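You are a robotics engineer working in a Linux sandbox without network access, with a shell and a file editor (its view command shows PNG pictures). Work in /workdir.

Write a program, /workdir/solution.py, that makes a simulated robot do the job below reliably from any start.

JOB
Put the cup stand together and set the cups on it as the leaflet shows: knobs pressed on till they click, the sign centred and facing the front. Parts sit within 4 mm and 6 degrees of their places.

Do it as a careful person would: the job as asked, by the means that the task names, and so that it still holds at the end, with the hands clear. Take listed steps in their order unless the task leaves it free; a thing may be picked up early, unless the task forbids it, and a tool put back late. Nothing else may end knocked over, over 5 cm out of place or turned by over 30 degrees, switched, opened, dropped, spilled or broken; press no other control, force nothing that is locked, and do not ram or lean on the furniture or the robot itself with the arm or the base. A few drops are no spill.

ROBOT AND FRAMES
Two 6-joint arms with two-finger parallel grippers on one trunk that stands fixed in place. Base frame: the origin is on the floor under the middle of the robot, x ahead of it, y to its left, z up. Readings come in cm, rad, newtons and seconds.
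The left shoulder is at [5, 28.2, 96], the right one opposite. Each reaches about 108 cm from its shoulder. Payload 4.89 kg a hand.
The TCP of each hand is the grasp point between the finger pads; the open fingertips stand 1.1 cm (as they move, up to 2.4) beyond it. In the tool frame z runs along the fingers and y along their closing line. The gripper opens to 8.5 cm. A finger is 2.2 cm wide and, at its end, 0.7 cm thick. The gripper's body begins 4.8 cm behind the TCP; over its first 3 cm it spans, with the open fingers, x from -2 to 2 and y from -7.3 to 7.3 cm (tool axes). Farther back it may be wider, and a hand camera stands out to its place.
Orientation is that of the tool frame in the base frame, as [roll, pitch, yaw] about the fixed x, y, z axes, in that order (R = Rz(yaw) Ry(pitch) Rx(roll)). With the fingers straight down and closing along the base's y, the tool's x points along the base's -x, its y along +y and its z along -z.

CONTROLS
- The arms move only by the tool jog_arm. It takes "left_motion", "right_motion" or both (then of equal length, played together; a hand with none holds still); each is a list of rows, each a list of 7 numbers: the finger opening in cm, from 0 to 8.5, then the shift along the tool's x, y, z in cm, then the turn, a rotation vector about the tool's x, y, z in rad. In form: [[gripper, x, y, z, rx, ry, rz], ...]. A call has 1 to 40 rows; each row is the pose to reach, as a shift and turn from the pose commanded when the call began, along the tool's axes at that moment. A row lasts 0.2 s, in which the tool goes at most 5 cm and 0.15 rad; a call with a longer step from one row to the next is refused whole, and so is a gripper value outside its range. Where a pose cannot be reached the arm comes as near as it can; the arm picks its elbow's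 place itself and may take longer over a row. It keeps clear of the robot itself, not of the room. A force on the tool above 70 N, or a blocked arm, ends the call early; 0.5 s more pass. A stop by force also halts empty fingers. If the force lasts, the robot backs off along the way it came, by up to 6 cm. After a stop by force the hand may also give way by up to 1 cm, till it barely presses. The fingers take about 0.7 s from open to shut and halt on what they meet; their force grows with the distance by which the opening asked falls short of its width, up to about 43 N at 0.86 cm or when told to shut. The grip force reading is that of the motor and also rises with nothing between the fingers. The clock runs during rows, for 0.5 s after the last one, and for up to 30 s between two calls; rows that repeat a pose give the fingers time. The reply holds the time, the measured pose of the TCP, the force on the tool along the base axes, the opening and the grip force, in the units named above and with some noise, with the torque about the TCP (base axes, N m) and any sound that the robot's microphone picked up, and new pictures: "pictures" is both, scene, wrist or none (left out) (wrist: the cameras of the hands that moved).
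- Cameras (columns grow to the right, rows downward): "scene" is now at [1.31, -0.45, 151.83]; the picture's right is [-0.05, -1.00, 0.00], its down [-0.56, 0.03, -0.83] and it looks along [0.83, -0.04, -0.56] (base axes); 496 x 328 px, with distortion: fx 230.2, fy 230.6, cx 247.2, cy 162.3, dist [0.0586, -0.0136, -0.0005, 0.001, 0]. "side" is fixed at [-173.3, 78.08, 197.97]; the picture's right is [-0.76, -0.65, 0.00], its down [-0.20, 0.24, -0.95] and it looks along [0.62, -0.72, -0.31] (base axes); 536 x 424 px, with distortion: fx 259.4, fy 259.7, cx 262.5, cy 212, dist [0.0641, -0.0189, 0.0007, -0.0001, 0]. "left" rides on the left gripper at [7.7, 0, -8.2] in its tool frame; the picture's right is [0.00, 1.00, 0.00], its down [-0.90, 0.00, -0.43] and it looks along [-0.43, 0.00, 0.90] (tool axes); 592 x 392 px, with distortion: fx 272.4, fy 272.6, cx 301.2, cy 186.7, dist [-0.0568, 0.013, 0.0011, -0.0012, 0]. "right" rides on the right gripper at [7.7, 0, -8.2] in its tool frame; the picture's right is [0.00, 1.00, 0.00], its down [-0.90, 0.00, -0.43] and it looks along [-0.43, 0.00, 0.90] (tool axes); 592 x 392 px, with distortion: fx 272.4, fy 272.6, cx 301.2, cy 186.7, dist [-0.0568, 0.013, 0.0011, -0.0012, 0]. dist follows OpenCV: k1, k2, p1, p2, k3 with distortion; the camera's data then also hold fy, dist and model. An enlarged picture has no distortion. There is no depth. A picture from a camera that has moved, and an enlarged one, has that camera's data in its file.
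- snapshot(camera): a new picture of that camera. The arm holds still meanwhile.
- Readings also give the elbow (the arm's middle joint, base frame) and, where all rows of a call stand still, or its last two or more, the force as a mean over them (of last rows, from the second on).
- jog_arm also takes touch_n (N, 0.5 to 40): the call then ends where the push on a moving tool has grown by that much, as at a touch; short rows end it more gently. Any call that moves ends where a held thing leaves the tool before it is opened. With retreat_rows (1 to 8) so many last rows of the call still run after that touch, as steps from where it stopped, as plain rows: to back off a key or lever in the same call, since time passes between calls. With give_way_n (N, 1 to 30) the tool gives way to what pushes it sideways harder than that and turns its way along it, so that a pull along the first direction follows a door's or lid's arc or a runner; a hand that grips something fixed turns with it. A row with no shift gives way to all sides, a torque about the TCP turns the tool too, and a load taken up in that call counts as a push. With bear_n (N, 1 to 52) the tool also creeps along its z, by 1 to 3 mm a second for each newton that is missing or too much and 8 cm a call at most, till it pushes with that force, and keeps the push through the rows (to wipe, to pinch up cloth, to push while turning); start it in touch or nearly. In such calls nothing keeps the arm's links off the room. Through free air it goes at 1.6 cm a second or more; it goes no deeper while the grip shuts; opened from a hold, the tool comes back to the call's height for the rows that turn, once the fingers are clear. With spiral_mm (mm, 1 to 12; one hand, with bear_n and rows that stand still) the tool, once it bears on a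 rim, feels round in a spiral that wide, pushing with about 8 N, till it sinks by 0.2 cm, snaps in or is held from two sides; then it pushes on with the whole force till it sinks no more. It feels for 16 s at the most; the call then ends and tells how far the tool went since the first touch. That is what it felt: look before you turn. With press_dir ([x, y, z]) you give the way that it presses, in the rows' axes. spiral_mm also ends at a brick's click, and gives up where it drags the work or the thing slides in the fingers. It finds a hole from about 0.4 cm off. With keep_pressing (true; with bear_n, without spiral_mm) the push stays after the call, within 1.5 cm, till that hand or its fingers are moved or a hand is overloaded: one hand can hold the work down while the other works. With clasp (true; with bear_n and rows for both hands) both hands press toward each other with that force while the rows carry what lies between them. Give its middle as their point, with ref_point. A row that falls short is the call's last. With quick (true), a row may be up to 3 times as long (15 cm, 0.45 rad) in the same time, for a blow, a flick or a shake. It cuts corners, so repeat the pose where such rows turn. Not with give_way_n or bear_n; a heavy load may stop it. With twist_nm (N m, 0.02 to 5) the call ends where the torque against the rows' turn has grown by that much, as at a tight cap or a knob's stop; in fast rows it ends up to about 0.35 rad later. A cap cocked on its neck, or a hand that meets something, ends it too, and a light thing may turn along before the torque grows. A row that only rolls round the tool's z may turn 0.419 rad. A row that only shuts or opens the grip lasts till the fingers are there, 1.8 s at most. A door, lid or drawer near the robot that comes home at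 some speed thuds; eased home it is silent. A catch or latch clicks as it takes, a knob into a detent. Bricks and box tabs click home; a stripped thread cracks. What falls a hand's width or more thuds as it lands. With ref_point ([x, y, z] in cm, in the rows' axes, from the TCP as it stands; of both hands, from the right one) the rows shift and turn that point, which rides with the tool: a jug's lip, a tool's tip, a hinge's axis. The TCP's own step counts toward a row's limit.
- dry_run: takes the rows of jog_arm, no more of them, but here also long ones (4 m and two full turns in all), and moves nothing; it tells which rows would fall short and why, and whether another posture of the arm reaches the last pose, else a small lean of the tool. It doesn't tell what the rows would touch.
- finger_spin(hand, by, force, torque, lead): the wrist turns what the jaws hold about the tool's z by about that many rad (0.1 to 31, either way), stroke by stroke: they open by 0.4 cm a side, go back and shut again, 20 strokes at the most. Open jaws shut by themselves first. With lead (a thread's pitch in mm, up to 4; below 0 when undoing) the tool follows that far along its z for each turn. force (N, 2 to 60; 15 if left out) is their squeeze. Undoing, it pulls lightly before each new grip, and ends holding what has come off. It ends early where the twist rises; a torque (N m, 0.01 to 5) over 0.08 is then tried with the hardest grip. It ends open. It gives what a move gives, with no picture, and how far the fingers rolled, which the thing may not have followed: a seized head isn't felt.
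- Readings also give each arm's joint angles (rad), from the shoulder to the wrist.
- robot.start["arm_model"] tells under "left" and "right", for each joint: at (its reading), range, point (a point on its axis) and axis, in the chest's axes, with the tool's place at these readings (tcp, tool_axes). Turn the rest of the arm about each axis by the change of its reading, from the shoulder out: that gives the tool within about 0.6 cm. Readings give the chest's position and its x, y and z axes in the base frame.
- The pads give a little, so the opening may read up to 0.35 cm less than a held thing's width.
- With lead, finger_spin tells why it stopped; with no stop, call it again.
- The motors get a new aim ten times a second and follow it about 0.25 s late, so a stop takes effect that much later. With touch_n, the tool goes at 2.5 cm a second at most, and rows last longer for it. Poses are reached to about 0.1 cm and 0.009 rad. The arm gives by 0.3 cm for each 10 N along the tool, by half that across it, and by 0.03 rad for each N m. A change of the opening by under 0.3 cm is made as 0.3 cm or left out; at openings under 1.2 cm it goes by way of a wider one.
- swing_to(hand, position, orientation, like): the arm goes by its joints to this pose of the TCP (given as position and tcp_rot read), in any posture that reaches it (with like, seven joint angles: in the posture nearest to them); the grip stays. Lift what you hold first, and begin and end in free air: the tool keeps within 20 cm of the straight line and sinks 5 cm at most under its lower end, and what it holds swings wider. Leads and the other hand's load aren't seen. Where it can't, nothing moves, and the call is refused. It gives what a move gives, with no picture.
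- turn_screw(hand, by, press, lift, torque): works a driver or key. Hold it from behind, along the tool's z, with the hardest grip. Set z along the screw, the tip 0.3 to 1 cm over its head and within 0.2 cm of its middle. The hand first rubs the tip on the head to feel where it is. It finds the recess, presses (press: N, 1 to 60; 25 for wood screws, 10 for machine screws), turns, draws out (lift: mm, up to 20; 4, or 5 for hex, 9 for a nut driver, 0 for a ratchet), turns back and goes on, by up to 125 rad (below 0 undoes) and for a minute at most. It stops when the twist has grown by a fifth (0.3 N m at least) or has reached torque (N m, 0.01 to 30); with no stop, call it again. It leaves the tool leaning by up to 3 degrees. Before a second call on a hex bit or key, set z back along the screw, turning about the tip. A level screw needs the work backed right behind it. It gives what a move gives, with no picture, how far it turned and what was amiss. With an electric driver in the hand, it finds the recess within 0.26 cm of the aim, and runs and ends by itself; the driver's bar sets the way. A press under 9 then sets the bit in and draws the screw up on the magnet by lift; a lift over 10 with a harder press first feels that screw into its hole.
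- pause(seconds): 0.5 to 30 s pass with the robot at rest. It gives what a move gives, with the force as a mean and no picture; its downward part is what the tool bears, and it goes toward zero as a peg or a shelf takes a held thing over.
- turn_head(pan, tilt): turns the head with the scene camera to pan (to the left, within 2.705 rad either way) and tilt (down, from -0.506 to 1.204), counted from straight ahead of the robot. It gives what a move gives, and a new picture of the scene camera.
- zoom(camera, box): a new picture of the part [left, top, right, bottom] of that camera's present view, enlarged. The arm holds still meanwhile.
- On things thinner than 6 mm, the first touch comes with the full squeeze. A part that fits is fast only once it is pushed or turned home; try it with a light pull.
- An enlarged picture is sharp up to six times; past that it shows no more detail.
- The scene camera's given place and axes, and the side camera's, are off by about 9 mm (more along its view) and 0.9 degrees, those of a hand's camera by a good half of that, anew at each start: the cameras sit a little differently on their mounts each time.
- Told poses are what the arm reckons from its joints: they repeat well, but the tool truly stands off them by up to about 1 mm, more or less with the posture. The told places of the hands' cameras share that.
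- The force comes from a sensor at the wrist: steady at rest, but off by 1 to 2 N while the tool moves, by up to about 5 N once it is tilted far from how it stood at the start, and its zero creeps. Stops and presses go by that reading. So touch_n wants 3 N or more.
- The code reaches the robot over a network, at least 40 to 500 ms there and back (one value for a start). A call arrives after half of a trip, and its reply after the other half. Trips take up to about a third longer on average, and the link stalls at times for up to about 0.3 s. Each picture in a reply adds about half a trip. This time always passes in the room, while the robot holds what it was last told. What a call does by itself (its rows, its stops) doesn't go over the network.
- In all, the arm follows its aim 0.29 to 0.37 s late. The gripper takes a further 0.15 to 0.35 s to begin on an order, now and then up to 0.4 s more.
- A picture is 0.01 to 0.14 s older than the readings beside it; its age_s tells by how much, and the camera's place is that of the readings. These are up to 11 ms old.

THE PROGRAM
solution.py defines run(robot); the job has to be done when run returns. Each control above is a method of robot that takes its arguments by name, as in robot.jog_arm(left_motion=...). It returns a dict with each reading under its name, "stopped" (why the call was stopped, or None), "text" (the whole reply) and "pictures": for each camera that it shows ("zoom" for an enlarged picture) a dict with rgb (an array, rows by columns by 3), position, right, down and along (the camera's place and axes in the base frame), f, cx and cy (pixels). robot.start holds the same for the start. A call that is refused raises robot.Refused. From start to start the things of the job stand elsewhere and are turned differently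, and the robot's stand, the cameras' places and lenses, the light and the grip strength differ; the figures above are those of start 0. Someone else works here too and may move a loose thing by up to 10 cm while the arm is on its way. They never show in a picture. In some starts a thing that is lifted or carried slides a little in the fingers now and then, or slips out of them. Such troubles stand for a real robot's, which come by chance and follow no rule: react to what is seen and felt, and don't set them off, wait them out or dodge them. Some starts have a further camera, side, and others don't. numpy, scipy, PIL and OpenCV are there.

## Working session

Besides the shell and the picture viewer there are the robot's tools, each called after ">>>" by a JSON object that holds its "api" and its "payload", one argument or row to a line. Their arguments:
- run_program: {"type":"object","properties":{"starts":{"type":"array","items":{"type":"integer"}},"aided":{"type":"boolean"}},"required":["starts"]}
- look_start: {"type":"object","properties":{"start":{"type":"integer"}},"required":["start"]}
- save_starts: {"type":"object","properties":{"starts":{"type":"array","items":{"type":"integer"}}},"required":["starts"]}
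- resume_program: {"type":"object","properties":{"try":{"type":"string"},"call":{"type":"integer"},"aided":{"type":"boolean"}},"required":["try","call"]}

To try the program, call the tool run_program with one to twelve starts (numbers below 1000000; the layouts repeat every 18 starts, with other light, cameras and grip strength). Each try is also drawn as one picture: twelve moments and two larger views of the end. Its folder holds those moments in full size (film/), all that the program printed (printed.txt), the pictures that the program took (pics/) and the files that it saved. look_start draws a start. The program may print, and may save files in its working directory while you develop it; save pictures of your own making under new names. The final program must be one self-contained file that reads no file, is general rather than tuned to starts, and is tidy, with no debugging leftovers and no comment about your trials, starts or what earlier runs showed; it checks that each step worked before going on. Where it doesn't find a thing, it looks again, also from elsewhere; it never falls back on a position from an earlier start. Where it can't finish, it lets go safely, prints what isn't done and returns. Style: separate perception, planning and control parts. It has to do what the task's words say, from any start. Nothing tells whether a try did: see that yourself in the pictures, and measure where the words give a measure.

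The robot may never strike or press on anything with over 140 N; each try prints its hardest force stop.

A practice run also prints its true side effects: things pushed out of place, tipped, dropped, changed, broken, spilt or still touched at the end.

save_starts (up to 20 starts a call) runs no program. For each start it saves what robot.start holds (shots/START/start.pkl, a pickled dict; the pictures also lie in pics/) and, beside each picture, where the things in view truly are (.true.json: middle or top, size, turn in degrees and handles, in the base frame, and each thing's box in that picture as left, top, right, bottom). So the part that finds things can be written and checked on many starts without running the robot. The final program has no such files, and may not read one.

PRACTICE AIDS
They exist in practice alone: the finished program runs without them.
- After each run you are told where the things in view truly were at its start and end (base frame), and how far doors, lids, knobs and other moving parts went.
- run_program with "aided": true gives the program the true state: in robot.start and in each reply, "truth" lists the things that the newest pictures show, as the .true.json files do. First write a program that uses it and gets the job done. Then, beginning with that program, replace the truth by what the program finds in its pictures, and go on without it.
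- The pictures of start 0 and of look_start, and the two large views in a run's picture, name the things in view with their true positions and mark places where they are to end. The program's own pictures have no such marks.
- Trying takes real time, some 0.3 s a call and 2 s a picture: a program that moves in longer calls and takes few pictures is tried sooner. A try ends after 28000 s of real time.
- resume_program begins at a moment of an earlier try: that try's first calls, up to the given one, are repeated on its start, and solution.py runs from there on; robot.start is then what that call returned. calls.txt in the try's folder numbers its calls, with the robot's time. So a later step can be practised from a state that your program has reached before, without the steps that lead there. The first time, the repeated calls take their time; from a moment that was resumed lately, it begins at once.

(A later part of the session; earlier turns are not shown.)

View /tmp/s.png

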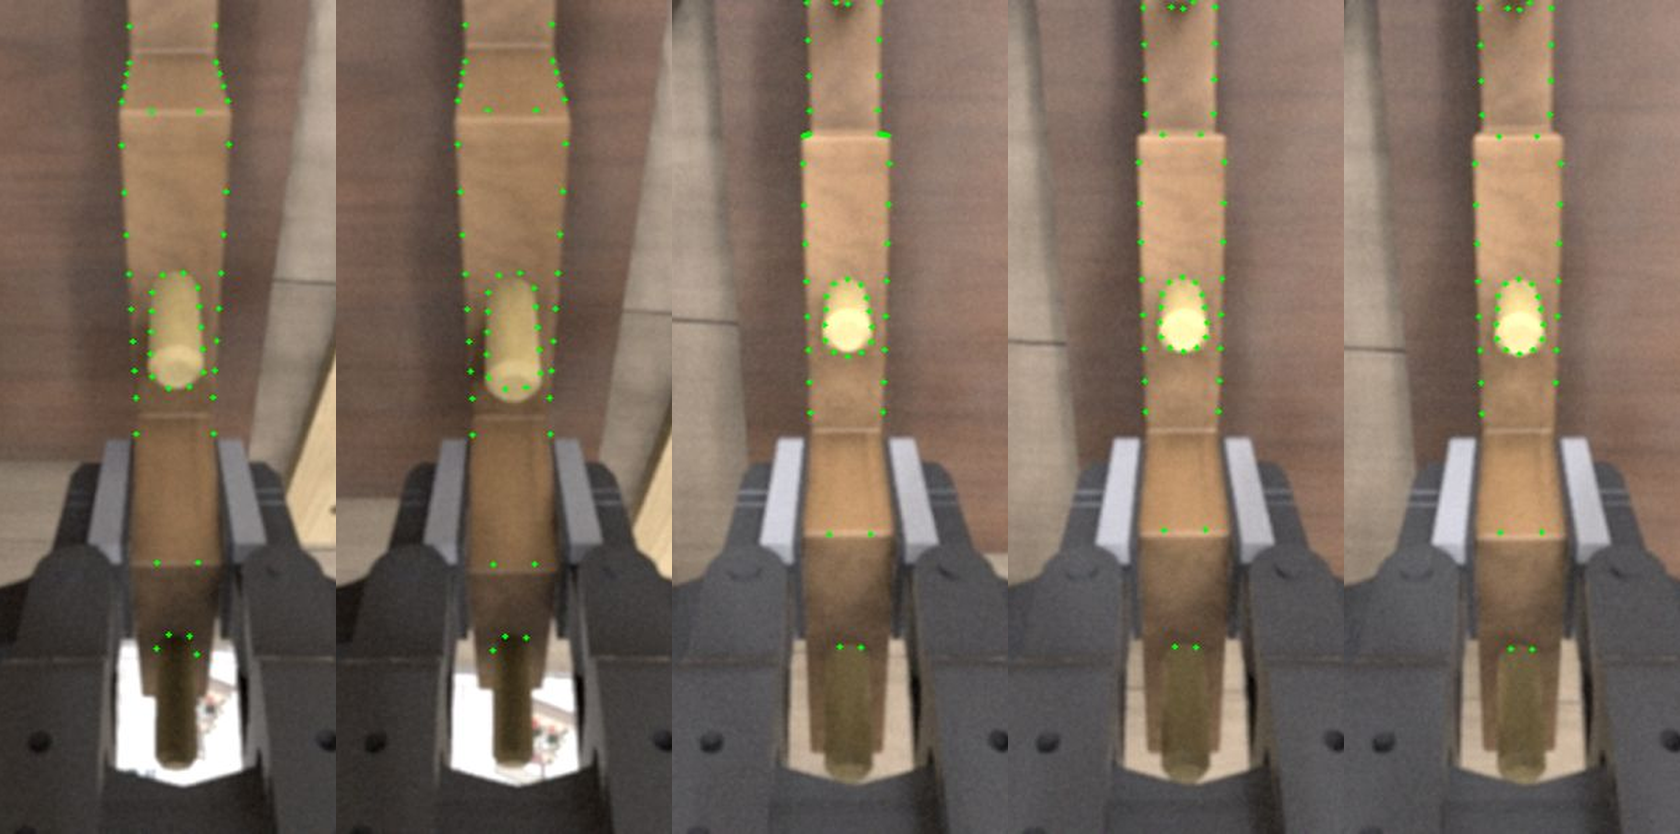

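```bash
cd /workdir/dev; wc -l src/*.py; cat src/a_geometry.py src/b_parts.py
```

```text
  319 src/a_geometry.py
  186 src/b_parts.py
   61 src/c_picture.py
  123 src/d1_fit.py
  193 src/d2_search.py
  312 src/d3_scene.py
  131 src/e_arm.py
  303 src/f1_grips.py
   35 src/f2_views.py
   93 src/g_control.py
  373 src/h_job.py
 2129 total
"""Puts the cup stand together and sets the cups on it.

Lengths are in cm, angles in rad, forces in N.  A pose is a 4 x 4 matrix.
The file has five parts: geometry, perception, planning, control and the job.
"""
import collections
import contextlib
import copy
import functools
import itertools
import math
from dataclasses import dataclass, field

import cv2
import numpy as np
from scipy.spatial.transform import Rotation

# =============================================================================
# GEOMETRY
# =============================================================================

UP = np.array([0.0, 0.0, 1.0])
QUARTER = math.pi / 2


def pose(position=(0, 0, 0), rotation=None):
    matrix = np.eye(4)
    matrix[:3, 3] = position
    if rotation is not None:
        matrix[:3, :3] = rotation
    return matrix


def turn(vector):
    """The rotation matrix of a rotation vector."""
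    return cv2.Rodrigues(np.asarray(vector, float))[0]


def turn_vector(rotation):
    return Rotation.from_matrix(rotation).as_rotvec()


def twist(vector):
    """The pose of a shift and a rotation vector."""
    return pose(vector[:3], turn(vector[3:6]))


def shift(x=0.0, y=0.0, z=0.0):
    return pose((x, y, z))


def upright(x, y, z, yaw=0.0):
    return pose((x, y, z), turn((0, 0, yaw)))


def inverse(matrix):
    return pose(-matrix[:3, :3].T @ matrix[:3, 3], matrix[:3, :3].T)


def rigid(matrix):
    """The pose without the skew that rounding leaves."""
    u, _, v = np.linalg.svd(matrix[:3, :3])
    return pose(matrix[:3, 3], u @ v)


def apply(matrix, points):
    return np.asarray(points, float) @ matrix[:3, :3].T + matrix[:3, 3]


def about(pivot, motion):
    """The motion, given in the pivot's frame, in the frame of the room."""
    return pivot @ motion @ inverse(pivot)


def yaw_of(matrix):
    return math.atan2(matrix[1, 0], matrix[0, 0])


def lean_of(matrix):
    return math.acos(min(1.0, matrix[2, 2]))


def wrap(angle, period=2 * math.pi):
    return (angle + period / 2) % period - period / 2


def norm(vector):
    return float(np.linalg.norm(vector))


def unit(vectors):
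    vectors = np.asarray(vectors, float)
    return vectors / np.maximum(np.linalg.norm(vectors, axis=-1, keepdims=True), 1e-9)


def apart(a, b):
    """The distance between two poses, seen from above."""
    return norm(a[:2, 3] - b[:2, 3])


@dataclass
class Solid:
    """A union of boxes: the poses of their middles and their half sizes."""
    poses: np.ndarray
    halves: np.ndarray

    @staticmethod
    def of(*spans):
        """From the x, y and z ranges of each box."""
        spans = np.array(spans, float).reshape(-1, 3, 2)
        poses = np.tile(np.eye(4), (len(spans), 1, 1))
        poses[:, :3, 3] = spans.mean(2)
        return Solid(poses, np.abs(spans[..., 1] - spans[..., 0]) / 2)

    @staticmethod
    def round(radius, low, high):
        """An eight-sided stand-in for an upright cylinder."""
        bar = Solid.of(((-radius, radius), (-0.414 * radius, 0.414 * radius), (low, high)))
        return Solid.union(bar.moved(upright(0, 0, 0, k * math.pi / 4)) for k in range(4))

    @staticmethod
    def union(solids):
        solids = [Solid.of(), *solids]
        return Solid(np.concatenate([s.poses for s in solids]), np.concatenate([s.halves for s in solids]))

    def __add__(self, other):
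        return Solid.union((self, other))

    def moved(self, matrix):
        return Solid(matrix @ self.poses, self.halves)

    def grown(self, margin):
        return Solid(self.poses, self.halves + margin)

    def corners(self):
        signs = np.array(list(itertools.product((-1, 1), repeat=3)))
        arms = np.einsum("nij,nkj->nki", self.poses[:, :3, :3], signs * self.halves[:, None])
        return (arms + self.poses[:, None, :3, 3]).reshape(-1, 3)

    def contains(self, points):
        local = (points - self.poses[:, None, :3, 3]) @ self.poses[:, :3, :3]
        return (np.abs(local) <= self.halves[:, None]).all(-1).any(0)

    def hides(self, eye, points):
        """For each point, whether a box lies between it and the eye."""
        start = np.einsum("ni,nij->nj", eye - self.poses[:, :3, 3], self.poses[:, :3, :3])[:, None]
        ray = (points - eye) @ self.poses[:, :3, :3]
        ray = np.where(np.abs(ray) < 1e-9, 1e-9, ray)
        a, b = (-self.halves[:, None] - start) / ray, (self.halves[:, None] - start) / ray
        enter, leave = np.minimum(a, b).max(-1), np.maximum(a, b).min(-1)
        return ((enter < leave) & (enter < 1) & (leave > 0)).any(0)

    def gap(self, other, enough=5.0):
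        """The clearance from another solid, below zero where they overlap."""
        def extent(solid):
            return np.einsum("nij,nj->ni", np.abs(solid.poses[:, :3, :3]), solid.halves)

        offset = other.poses[None, :, :3, 3] - self.poses[:, None, :3, 3]
        i, j = np.nonzero((np.abs(offset) - extent(self)[:, None] - extent(other)[None]).max(-1) < enough)
        if not len(i):
            return enough
        a, b = self.poses[i, :3, :3], other.poses[j, :3, :3]
        a_rows, b_rows = a.transpose(0, 2, 1), b.transpose(0, 2, 1)
        axes = unit(np.hstack([a_rows, b_rows, np.cross(a_rows[:, :, None], b_rows[:, None]).reshape(-1, 9, 3)]))
        split = (np.abs(axes @ offset[i, j, :, None]) - np.abs(axes @ a) @ self.halves[i, :, None]
                 - np.abs(axes @ b) @ other.halves[j, :, None])[..., 0]
        split[np.linalg.norm(axes, axis=2) < 0.5] = -np.inf
        return min(enough, float(split.max(1).min()))


# An edge sample is one row: its middle, half of its extent, the normals of the
# two faces that meet there, a vector to its outer side, the tone of that side
# (1 lighter, -1 darker, 0 either) and its weight.
MID, EXTENT, FACE_A, FACE_B, OUTWARD = (slice(k, k + 3) for k in range(0, 15, 3))
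TONE, WEIGHT = 15, 16


def edge(a, b, face_a, face_b, outward=None, tone=0, weight=1.0, step=0.8):
    a, b = np.array(a, float), np.array(b, float)
    length = norm(b - a)
    count = max(1, round(length / step))
    trim = min(0.12 / length, 0.2)
    rows = np.zeros((count, 17))
    rows[:, MID] = a + (trim + (np.arange(count)[:, None] + 0.5) / count * (1 - 2 * trim)) * (b - a)
    rows[:, EXTENT] = (b - a) * (1 - 2 * trim) / count * 0.45
    rows[:, FACE_A], rows[:, FACE_B] = face_a, face_b
    rows[:, OUTWARD] = unit(np.add(face_a, face_b) if outward is None else outward)
    rows[:, TONE], rows[:, WEIGHT] = tone, weight
    return rows


def prism_edges(outline, axis, low, high, tone=0, step=0.8, bevel=0.0):
    """Edges of an anticlockwise outline that is drawn out along a coordinate axis."""
    def lift(point, height):
        return np.roll([height, *point], axis)

    rows = []
    outline = np.array(outline, float)
    ways = unit(np.roll(outline, -1, 0) - outline)
    faces = [lift((way[1], -way[0]), 0) for way in ways]
    for k, (a, b) in enumerate(zip(outline, np.roll(outline, -1, 0))):
        for height, sign in ((low, -1), (high, 1)):
            rows.append(edge(lift(a, height), lift(b, height), faces[k], lift((0, 0), sign), None, tone, 1, step))
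        if ways[k - 1, 0] * ways[k, 1] > ways[k - 1, 1] * ways[k, 0]:
            rows.append(edge(lift(a, low), lift(a, high), faces[k - 1], faces[k], None, tone, 1, step))
    rows = np.vstack(rows)
    rows[:, MID] -= bevel * rows[:, OUTWARD]
    return rows


def box_edges(x, y, z, **options):
    return prism_edges([(x[0], y[0]), (x[1], y[0]), (x[1], y[1]), (x[0], y[1])], 2, *z, **options)


def hollow_edges(x, y, z, weight=1.0, step=0.8):
    """The rim of a dark rectangular hollow in an upward face."""
    corners = np.array([(x[0], y[0], z), (x[1], y[0], z), (x[1], y[1], z), (x[0], y[1], z)], float)
    return np.vstack([edge(a, b, UP, UP, np.cross(b - a, UP), 1, weight, step)
                      for a, b in zip(corners, np.roll(corners, -1, 0))])


def ring_edges(centre, radius, wall=0, cap=1, tone=0, weight=1.0, count=20):
    """A level circle: on a flat face, or where a cap meets a wall that faces outward."""
    angles = (np.arange(count) + 0.5) * 2 * math.pi / count
    out = np.stack([np.cos(angles), np.sin(angles), 0 * angles], 1)
    rows = np.zeros((count, 17))
    rows[:, MID] = np.array(centre) + radius * out
    rows[:, EXTENT] = np.cross(UP, out) * radius * 2 / count
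    rows[:, FACE_A] = cap * UP
    rows[:, FACE_B] = out if wall else cap * UP
    rows[:, OUTWARD], rows[:, TONE], rows[:, WEIGHT] = out, tone, weight
    return rows


def lathe_edges(centre, profile, eye, tone=0, weight=1.0, count=24):
    """The outline, seen from the eye, of a body turned from (radius, height) pairs; hollow stretches are left out."""
    angles = np.arange(48) * 2 * math.pi / 48
    circle = np.stack([np.cos(angles), np.sin(angles), 0 * angles], 1)
    points = np.vstack([np.array(centre) + radius * circle + height * UP for radius, height in profile])
    along = unit(points.mean(0) - eye)
    across = unit(np.cross(along, (0.3, 0.5, 0.1)))
    frame = np.array([across, np.cross(along, across), along])
    seen = (points - eye) @ frame.T
    flat = seen[:, :2] / seen[:, 2:] * 1000
    order = cv2.convexHull(flat.astype(np.float32), returnPoints=False)[:, 0]
    order = np.append(order, order[0])
    way = np.append(0, np.cumsum(np.linalg.norm(np.diff(flat[order], axis=0), axis=1)))

    def at(offset):
        marks = (np.arange(count) + 0.5 + offset) / count * way[-1]
        return np.stack([np.interp(marks, way, points[order, k]) for k in range(3)], 1)

    rows = np.zeros((count, 17))
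    rows[:, MID], rows[:, EXTENT] = at(0), (at(0.3) - at(-0.3)) / 2
    rows[:, FACE_A] = rows[:, FACE_B] = -along
    outward = unit(np.cross(rows[:, EXTENT], rows[:, MID] - eye))
    rows[:, OUTWARD] = outward * np.sign((outward * (rows[:, MID] - points.mean(0))).sum(1))[:, None]
    rows[:, TONE], rows[:, WEIGHT] = tone, weight
    x, y, z = (rows[:, MID] - centre).T
    radii, heights = np.transpose(profile)
    return rows[np.hypot(x, y) < np.interp(z, heights, radii) + 0.04]


def moved_edges(rows, matrix):
    rows = rows.copy()
    rows[:, :TONE] = (rows[:, :TONE].reshape(-1, 3) @ matrix[:3, :3].T).reshape(-1, TONE)
    rows[:, MID] += matrix[:3, 3]
    return rows


@dataclass(eq=False)
class Shape:
    """A part's form in its own frame, whose origin is the middle of its underside."""
    name: str
    solid: Solid
    edges: np.ndarray = field(default_factory=lambda: np.zeros((0, 17)))
    lathes: list = field(default_factory=list)
    screen: Solid = None
    symmetry: int = 1

    def __post_init__(self):
        self.screen = self.screen or self.solid.grown(-0.06)
        self.corners = self.solid.corners()

    def outline(self, place, eye):
        """The edge samples that show from the eye while the part is at that place."""
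        eye = apply(inverse(place), eye)
        rows = np.vstack([self.edges] + [lathe_edges(c, profile, eye, *rest) for c, profile, *rest in self.lathes])
        sight = unit(eye - rows[:, MID])
        a, b = (rows[:, FACE_A] * sight).sum(1), (rows[:, FACE_B] * sight).sum(1)
        crease = (a > 0) & (b > 0) & ((rows[:, FACE_A] * rows[:, FACE_B]).sum(1) < 0.9)
        keep = (np.maximum(a, b) > 0) & ~(crease & (np.minimum(a, b) < 0.25))
        rows[crease, TONE] = 0
        rows[crease, WEIGHT] *= 0.3
        return moved_edges(rows[keep & ~self.screen.hides(eye, rows[:, MID])], place)


@dataclass(eq=False)
class Thing:
    shape: Shape
    pose: np.ndarray
    colour: str = ""

    @property
    def name(self):
        return f"{self.colour} {self.shape.name}".strip()

    def solid(self):
        return self.shape.solid.moved(self.pose)

    def corners(self):
        return apply(self.pose, self.shape.corners)

    def middle(self):
        corners = self.shape.corners
        return apply(self.pose, (corners.min(0) + corners.max(0)) / 2)

    def moved(self, motion):
        return Thing(self.shape, motion @ self.pose, self.colour)


# ---- The kit.  In every part's frame, y points to the back of the stand. ----

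STEPS = ((-6.0, 3.0), (0.0, 6.5), (6.0, 10.0))
PEG_RADIUS, PEG_HEIGHT = 0.4, 2.2
SLOT_DEPTH = 2.25


def make_base():
    size = ((-13.5, 13.5), (-11.75, 11.75), (0, 2))
    edges = [box_edges(*size, bevel=0.01)]
    for x in (-10, 10):
        edges.append(hollow_edges((x - 0.82, x + 0.82), (-10.52, 7.52), 2))
        edges.append(hollow_edges((x - 0.82, x + 0.82), (8.88, 10.52), 2, step=0.5))
    return Shape("base", Solid.of(size), np.vstack(edges))


def make_side():
    outline = [(-9, 0), (9, 0)] + [(y + end, top) for y, top in STEPS[::-1] for end in (3, -3)]
    edges = prism_edges(outline, 0, -0.8, 0.8, bevel=0.02)
    body = Solid.of(*[((-0.8, 0.8), (y - 3, 9), (0, top)) for y, top in STEPS])
    pegs = Solid.of(*[((-0.4, 0.4), (y - 0.4, y + 0.4), (top, top + PEG_HEIGHT)) for y, top in STEPS])
    profile = [(PEG_RADIUS, 0), (PEG_RADIUS, PEG_HEIGHT - 0.1), (PEG_RADIUS - 0.1, PEG_HEIGHT)]
    lathes = [((0, y, top), profile, -1, 1.0, 14) for y, top in STEPS]
    return Shape("side", body + pegs, edges, lathes, body.grown(-0.06) + pegs.grown(-0.14))


def make_shelf():
    size = ((-13, 13), (-2.8, 2.8), (0, 1.2))
    edges = [box_edges(*size, tone=-1, bevel=0.02)]
    for sign in (-1, 1):
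        edges.append(ring_edges((10 * sign, 0, 1.2), 0.43, tone=1, count=10))
        edges.append(ring_edges((4 * sign, 0, 1.2), 1.625, weight=0.6))
    return Shape("shelf", Solid.of(size), np.vstack(edges), symmetry=2)


def make_knob():
    profile = [(0.89, 0), (0.89, 1.6), (0.86, 1.75), (0.77, 1.88), (0.65, 1.97), (0.5, 2.0)]
    return Shape("knob", Solid.round(0.9, 0, 2), lathes=[((0, 0, 0), profile, 1)],
                 screen=Solid.round(0.7, 0.05, 1.8), symmetry=24)


def make_post():
    outline = [(-0.8, 0), (0.8, 0), (0.8, 19), (0.28, 19), (0.28, 19 - SLOT_DEPTH),
               (-0.28, 19 - SLOT_DEPTH), (-0.28, 19), (-0.8, 19)]
    across = (-0.8, 0.8)
    solid = Solid.of((across, across, (0, 19 - SLOT_DEPTH)), (across, (-0.8, -0.28), (0, 19)),
                     (across, (0.28, 0.8), (0, 19)))
    return Shape("post", solid, prism_edges(outline, 0, *across, bevel=0.03, step=0.7), symmetry=2)


def make_sign():
    size = ((-12.5, 12.5), (-0.25, 0.25), (0, 5.5))
    return Shape("sign", Solid.of(size), box_edges(*size, bevel=0.01))


def make_cup():
    profile = [(1.48, 0), (1.48, 0.35), (2.2, 1.3), (2.5, 3.0), (2.48, 3.1), (2.38, 3.2)]
    near_lip = ring_edges((0, 0, 3.17), 2.21, wall=1, cap=0, count=30)
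    return Shape("cup", Solid.round(2.5, 0, 3.2), near_lip, [((0, 0, 0), profile, 0, 1.0, 48)],
                 Solid.round(1.75, 1.0, 2.6), symmetry=24)


def make_block(name, size):
    return Shape(name, Solid.of(size), box_edges(*size))


BASE, SIDE, SHELF, KNOB, POST, SIGN, CUP = (
    make_base(), make_side(), make_shelf(), make_knob(), make_post(), make_sign(), make_cup())
RACK = make_block("rack", ((-5.2, 5.2), (-16, 10), (0, 2.5)))
HOLDER = make_block("sign holder", ((-13.5, 13.5), (-1.8, 1.8), (0, 1.8)))
LEAFLET_FOOT = make_block("leaflet", ((-21.5, 21.5), (-2, 2), (0, 0.4)))
LEAFLET = Shape("leaflet", Solid.of(((-21, 21), (0, 4), (0, 30))).moved(pose((0, -2, 0), turn((-0.4, 0, 0)))))

# What comes packed in the rack and in the holder, and where.
PACKED = {
    RACK: [(SIDE, shift(x, 0, 1.5)) for x in (-2.8, 2.8)] + [(POST, shift(x, -13, 0.5)) for x in (-2.8, 2.8)],
    HOLDER: [(SIGN, shift(0, 0, 0.6))],
}


def resting(shape, roll=0.0, pitch=0.0, spin=0.0):
    """The pose in which the part, turned so, lies on a level surface with its middle over the origin."""
    place = pose(rotation=turn((roll, pitch, 0)) @ turn((0, 0, spin)))
    corners = apply(place, shape.corners)
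    return shift(*-(corners.min(0) + corners.max(0))[:2] / 2, -corners[:, 2].min()) @ place


# The ways in which a part may come to lie besides upright.
FALLEN = {
    SIDE: [resting(SIDE, pitch=QUARTER), resting(SIDE, pitch=-QUARTER)],
    SHELF: [],
    KNOB: [resting(KNOB, pitch=QUARTER), resting(KNOB, pitch=math.pi)],
    POST: [resting(POST, pitch=QUARTER), resting(POST, pitch=QUARTER, spin=QUARTER)],
    SIGN: [resting(SIGN, roll=-QUARTER), resting(SIGN, roll=QUARTER)],
    CUP: [shift(z=-0.45) @ resting(CUP, pitch=1.4), resting(CUP, pitch=math.pi)],
}


@dataclass(eq=False)
class Seat:
    """Where the leaflet puts a part, in the frame of the base, and how deep it goes in.

    A part that leans by more than the seat allows has caught on its rim; the bias is the aim's correction for that.
    """
    shape: Shape
    pose: np.ndarray
    depth: float
    colour: str = ""
    lean: float = 0.06
    bias: np.ndarray = field(default_factory=lambda: np.zeros(2))
    part: Thing = None

    @property
    def name(self):
        return f"{self.colour} {self.shape.name}".strip()


def leaflet_steps():
    """The steps of the leaflet, each a list of seats."""
    shelves = [shift(0, y - 1.5, 1.2 + top) for y, top in STEPS]
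    steps = [
        [Seat(SIDE, shift(x, -1.5, 1.2), 0.8, lean=0.023) for x in (-10, 10)],
        [Seat(SHELF, shelf, PEG_HEIGHT) for shelf in shelves],
        [Seat(KNOB, shelf @ shift(x, 0, 1.2), 1.0) for shelf in shelves[::-1] for x in (-10, 10)],
        [Seat(POST, shift(x, 9.7, 0.4), 1.6) for x in (-10, 10)],
        [Seat(SIGN, shift(0, 9.7, 19.4 - SLOT_DEPTH), SLOT_DEPTH)],
    ]
    for colour, shelf in zip(("red", "white", "green"), shelves[::-1]):
        steps.append([Seat(CUP, shelf @ shift(x, 0, 0.8), 0.4, colour) for x in (-4, 4)])
    return steps


# ---- The robot ----

SHOULDERS = {"left": np.array([6.0, 42.0, 96.0]), "right": np.array([6.0, -42.0, 96.0])}
UPPER_ARM, FOREARM, WRIST_OFFSET, WRIST_LINK, HAND_LENGTH = 42.5, 39.2, 13.4, 10.0, 24.2
ROLL_LIMIT, SIDEWAYS_LIMIT = 2.95, 0.87
WIDE = 8.5
FINGERS_DOWN = np.diag([-1.0, 1.0, -1.0])
CAMERA = pose((7.68, 0, -8.13), np.array([[0, -0.9032, -0.4293], [1, 0, 0], [0, -0.4293, 0.9032]]))


def fingertip(opening):
    """How far the fingers reach beyond the TCP."""
    return math.sqrt(5.7 ** 2 - (opening / 2 - 0.63) ** 2) - 3.3


def fingers(opening):
    half, tip = opening / 2, fingertip(opening)
    knuckle = max(half + 3.3, 5.2)
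    spans = [((-2, 2), (-3.8, 3.8), (-8, -4.8))]
    for sign in (-1, 1):
        spans += [((-1.1, 1.1), (sign * half, sign * (half + 0.75)), (tip - 0.7, tip)),
                  ((-1.1, 1.1), (sign * half, sign * (half + 1.3)), (tip - 4, tip - 0.7)),
                  ((-1.4, 1.4), (sign * half, sign * (1.1 * half + 2.9)), (tip - 5.8, tip - 3.9)),
                  ((-2, 2), (sign * min(half, 3), sign * knuckle), (tip - 8, tip - 5.8)),
                  ((-2, 2), (sign * min(half, 3), sign * 7), (-8.5, tip - 8))]
    return Solid.of(*spans)


def pad_edges(opening):
    """The edges of the finger pads that the hand's own camera sees."""
    half, tip = opening / 2, fingertip(opening)
    x, y, z = np.eye(3)
    rows = np.vstack([
        edge((1.08, half + 0.17, tip - 3.5), (1.08, half + 0.17, tip - 0.4), x, x, -y, -1, step=0.4),
        edge((1.08, half + 0.72, tip - 3.5), (1.08, half + 0.72, tip - 0.4), x, x, y, step=0.4),
        edge((1.08, half + 0.15, tip - 0.28), (1.08, half + 0.75, tip - 0.28), x, x, z, step=0.15),
        edge((1.08, half + 0.15, tip - 3.71), (1.08, half + 0.75, tip - 3.71), x, x, -z, -1, step=0.15),
        edge((-1.05, half, tip - 3.4), (-1.05, half, tip - 0.7), x, x, -x, 1, step=0.4)])
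    return np.vstack([rows, moved_edges(rows, np.diag([1, -1, 1, 1]))])


HAND_BODY = Solid.of(((-3.8, 3.8), (-3.8, 3.8), (-24, -8)), ((-5.6, -3.3), (-2, 2), (-12.5, -8.2)),
                     ((6.5, 10.1), (-1.9, 1.9), (-11.4, -7.6)), ((3.7, 7), (-0.6, 0.6), (-13, -10)))


def gripper(opening):
    return fingers(opening) + HAND_BODY


def hand_pose(position, yaw=0.0, tilt=0.0):
    """Fingers down, then swung by the tilt away from the camera's side, then turned by the yaw."""
    return pose(position, turn((0, 0, yaw)) @ FINGERS_DOWN @ turn((0, -tilt, 0)))
```

```bash
cd /workdir/dev; cat src/c_picture.py src/d1_fit.py
```

```text
# =============================================================================
# PERCEPTION
# =============================================================================


class Picture:
    """A picture, with the hand whose camera took it and the fingers that hide a part of it."""

    def __init__(self, data, hand):
        self.data, self.hand = data, hand
        self.screen = fingers(hand.opening).grown(0.3).moved(hand.pose)
        self.pads = moved_edges(pad_edges(hand.opening), hand.pose)
        self.rgb = np.asarray(data["rgb"], np.float32)
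        self.size = np.array(self.rgb.shape[1::-1])
        self.told = rigid(pose(data["position"], np.array([data["right"], data["down"], data["along"]]).T))
        self.smooth = cv2.GaussianBlur(self.rgb, (0, 0), 0.7) * (100 / max(self.rgb.mean(), 40))

    @property
    def pose(self):
        return self.told @ self.hand.mount

    def pixels(self, points, camera=None):
        return project(self.data, self.pose if camera is None else camera, points)

    def shows(self, points):
        pixels = self.pixels(points)
        inside = (pixels > 1).all(1) & (pixels < self.size - 2).all(1)
        return inside & ~self.screen.hides(self.pose[:3, 3], points)

    def mask(self, solid):
        """The pixels that a solid in front of the camera covers."""
        mask = np.zeros(self.rgb.shape[:2], np.uint8)
        for corners in solid.corners().reshape(-1, 8, 3):
            if ((corners - self.pose[:3, 3]) @ self.pose[:3, 2]).min() > 0:
                cv2.fillConvexPoly(mask, cv2.convexHull(np.round(self.pixels(corners)).astype(np.int32)), 1)
        return mask > 0


def project(lens, camera, points):
    local = (points - camera[:3, 3]) @ camera[:3, :3]
    x, y = np.clip(local[:, :2] / np.maximum(local[:, 2:], 0.01), -2, 2).T
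    if "dist" in lens:
        k1, k2, p1, p2, _ = lens["dist"]
        r2 = x * x + y * y
        gain = 1 + k1 * r2 + k2 * r2 * r2
        x, y = x * gain + 2 * p1 * x * y + p2 * (r2 + 2 * x * x), y * gain + p1 * (r2 + 2 * y * y) + 2 * p2 * x * y
    return np.stack([lens["f"] * x + lens["cx"], lens.get("fy", lens["f"]) * y + lens["cy"]], 1)


def zoom_box(lens, camera, points, margin=14):
    """The part of the view that holds the points, or None if that is about all of it."""
    size = np.array(lens["rgb"].shape[1::-1])
    pixels = np.clip(project(lens, camera, points), 0, size)
    low, high = pixels.min(0) - margin, pixels.max(0) + margin
    share = max(*(high - low) / size, 0.2)
    if share > 0.85:
        return None
    corner = np.clip((low + high - share * size) / 2, 0, size - share * size)
    return [int(v) for v in (*corner, *(corner + share * size))]


# ---- Measuring: a part's edges are laid over the edges in the pictures ----

ON_TABLE = (2, 2, 0, 0, 0, 0.3)
FREE = (1, 1, 1, 0.2, 0.2, 0.2)
FAINTEST_EDGE = 2.0


@dataclass
class Fit:
    """How the things and the camera had to move, and how many edge samples there were to see.

    The support is the share of them that was found; the weakest is that share among those across the worst direction.
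    """
    motion: np.ndarray
    mount: np.ndarray
    seen: float = 0.0
    support: float = 0.0
    weakest: float = 0.0

    @property
    def good(self):
        return self.support > 0.55 and self.weakest > 0.3 and self.seen >= 6


class Profiles:
    """The edges that a picture has near each edge sample, along a line across it."""

    def __init__(self, picture, camera, rows, slack):
        self.on_hand = rows is picture.pads
        pixels = picture.pixels(rows[:, MID], camera)
        scale = picture.data["f"] / np.linalg.norm(rows[:, MID] - camera[:3, 3], axis=1)
        along = picture.pixels(rows[:, MID] + rows[:, EXTENT], camera) - pixels
        keep = (pixels > 4).all(1) & (pixels < picture.size - 5).all(1) & (np.linalg.norm(along, axis=1) > 0.3)
        self.picture, self.rows, self.pixels, self.scale = picture, rows[keep], pixels[keep], scale[keep]
        if not keep.any():
            return
        along = along[keep]
        self.normals = unit(along[:, ::-1] * (1, -1))
        outward = picture.pixels(self.rows[:, MID] + 0.05 * self.rows[:, OUTWARD], camera) - self.pixels
        self.normals *= np.where((self.normals * outward).sum(1) < 0, -1, 1)[:, None]
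        reach = math.ceil(np.clip(slack * np.median(self.scale), 4, 60))
        offsets = np.arange(-reach - 1.5, reach + 1.6, 0.5)
        grid = (self.pixels[:, None, None] + offsets[:, None, None] * self.normals[:, None, None]
                + np.linspace(-1, 1, 7)[:, None] * along[:, None, None]).astype(np.float32)
        colours = cv2.remap(picture.smooth, grid.reshape(len(grid), -1, 2), None, cv2.INTER_CUBIC,
                            borderMode=cv2.BORDER_REPLICATE).reshape(len(grid), len(offsets), 7, 3).mean(2)
        change = (colours[:, 4:] - colours[:, :-4]) / 2
        strength = np.linalg.norm(change, axis=2) * (self.rows[:, TONE, None] * change.sum(2) >= 0)
        before, here, after = strength[:, :-2], strength[:, 1:-1], strength[:, 2:]
        self.strength = here * ((here > before) & (here >= after) & (here > FAINTEST_EDGE))
        self.offsets = offsets[3:-3] + 0.25 * (before - after) / np.minimum(before - 2 * here + after, -1e-6)

    def nearest(self, expected, width):
        """For each sample, the offset of the strongest edge near the expected one, and the trust in it."""
        score = np.sqrt(self.strength) * np.exp(-0.5 * ((self.offsets - expected[:, None]) / width[:, None]) ** 2)
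        pick = np.arange(len(score)), score.argmax(1)
        return self.offsets[pick], np.minimum(self.strength[pick] / 6, 1) * (score[pick] > 0.05)


def fit(things, pictures, spread, slack, others=(), pivot=None, mount_spread=(0,) * 6, pads=False):
    """Moves the things as one body until their edges lie on those in the pictures.

    The spread tells how far they may be off along and about the pivot's axes, the slack how far to search.
    With a mount spread, the place of the camera on the hand is fitted as well; the hand's own pads help in that.
    """
    pivot = shift(*things[0].middle()) if pivot is None else rigid(pivot)
    spread = np.array([*spread, *mount_spread], float)
    free = np.nonzero(spread)[0]
    values = np.zeros(12)

    def motion(values):
        return about(pivot, twist(values))

    def across(profiles, values, since):
        points = profiles.rows[:, MID]
        points = points if profiles.on_hand else apply(motion(values) @ inverse(motion(since)), points)
        pixels = profiles.picture.pixels(points, profiles.picture.pose @ twist(values[6:]))
        return ((pixels - profiles.pixels) * profiles.normals).sum(1)

    for reach in (slack, slack / 2, slack / 4, 0.1, 0.1):
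        moved = [thing.moved(motion(values)) for thing in things]
        views = []
        for picture in pictures:
            camera = picture.pose @ twist(values[6:])
            rows = visible_edges(moved, others, picture, camera[:3, 3])
            views += [Profiles(picture, camera, rows, 1.3 * reach)] if len(rows) else []
            views += [Profiles(picture, camera, picture.pads, 1.3 * reach)] if pads else []
        views = [view for view in views if len(view.rows)]
        if not views:
            return Fit(np.eye(4), np.eye(4))
        slopes = [np.array([across(view, values + 1e-4 * np.eye(12)[k], values) / 1e-4 for k in free])
                  .reshape(len(free), len(view.rows)).T for view in views]
        weight = np.concatenate([view.rows[:, WEIGHT] for view in views])
        scale = np.concatenate([view.scale for view in views])
        slope, step = np.vstack(slopes), np.zeros(len(free))
        for share in (0.7, 0.55, 0.45, 0.35, 0.3):
            found, trust = np.hstack([view.nearest(rows @ step, np.maximum(share * reach * view.scale, 1.5))
                                      for view, rows in zip(views, slopes)])
            width = np.maximum(share * reach * scale * 0.7, 0.6)
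            pull = weight * trust / (width ** 2 + (found - slope @ step) ** 2) / 4
            step = np.linalg.solve(slope.T @ (slope * pull[:, None]) + np.diag(spread[free] ** -2.0),
                                   slope.T @ (pull * found) - values[free] / spread[free] ** 2)
        values[free] += step
    close = np.abs(found - slope @ step) < np.maximum(0.06 * scale, 1.2)
    backed = weight * close * np.minimum(1.5 * trust, 1)
    support = backed.sum() / weight.sum()
    gain = slope[:, free < 3] / scale[:, None]
    doubt = 1.5 * np.eye(gain.shape[1])
    shares = np.linalg.solve(gain.T @ (gain * weight[:, None]) + doubt, gain.T @ (gain * backed[:, None]) + support * doubt)
    return Fit(motion(values), twist(values[6:]), weight.sum(), support, np.linalg.eigvals(shares).real.min())


def visible_edges(things, others, picture, eye):
    """The edge samples of the things that neither another thing nor a finger hides."""
    visible = []
    for thing in things:
        rows = thing.shape.outline(thing.pose, eye)
        screens = [picture.screen] + [t.shape.screen.moved(t.pose) for t in things if t is not thing]
        screens += [t.solid().grown(0.05) for t in others]
        visible.append(rows[~Solid.union(screens).hides(eye, rows[:, MID])])
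    return np.vstack(visible)
```

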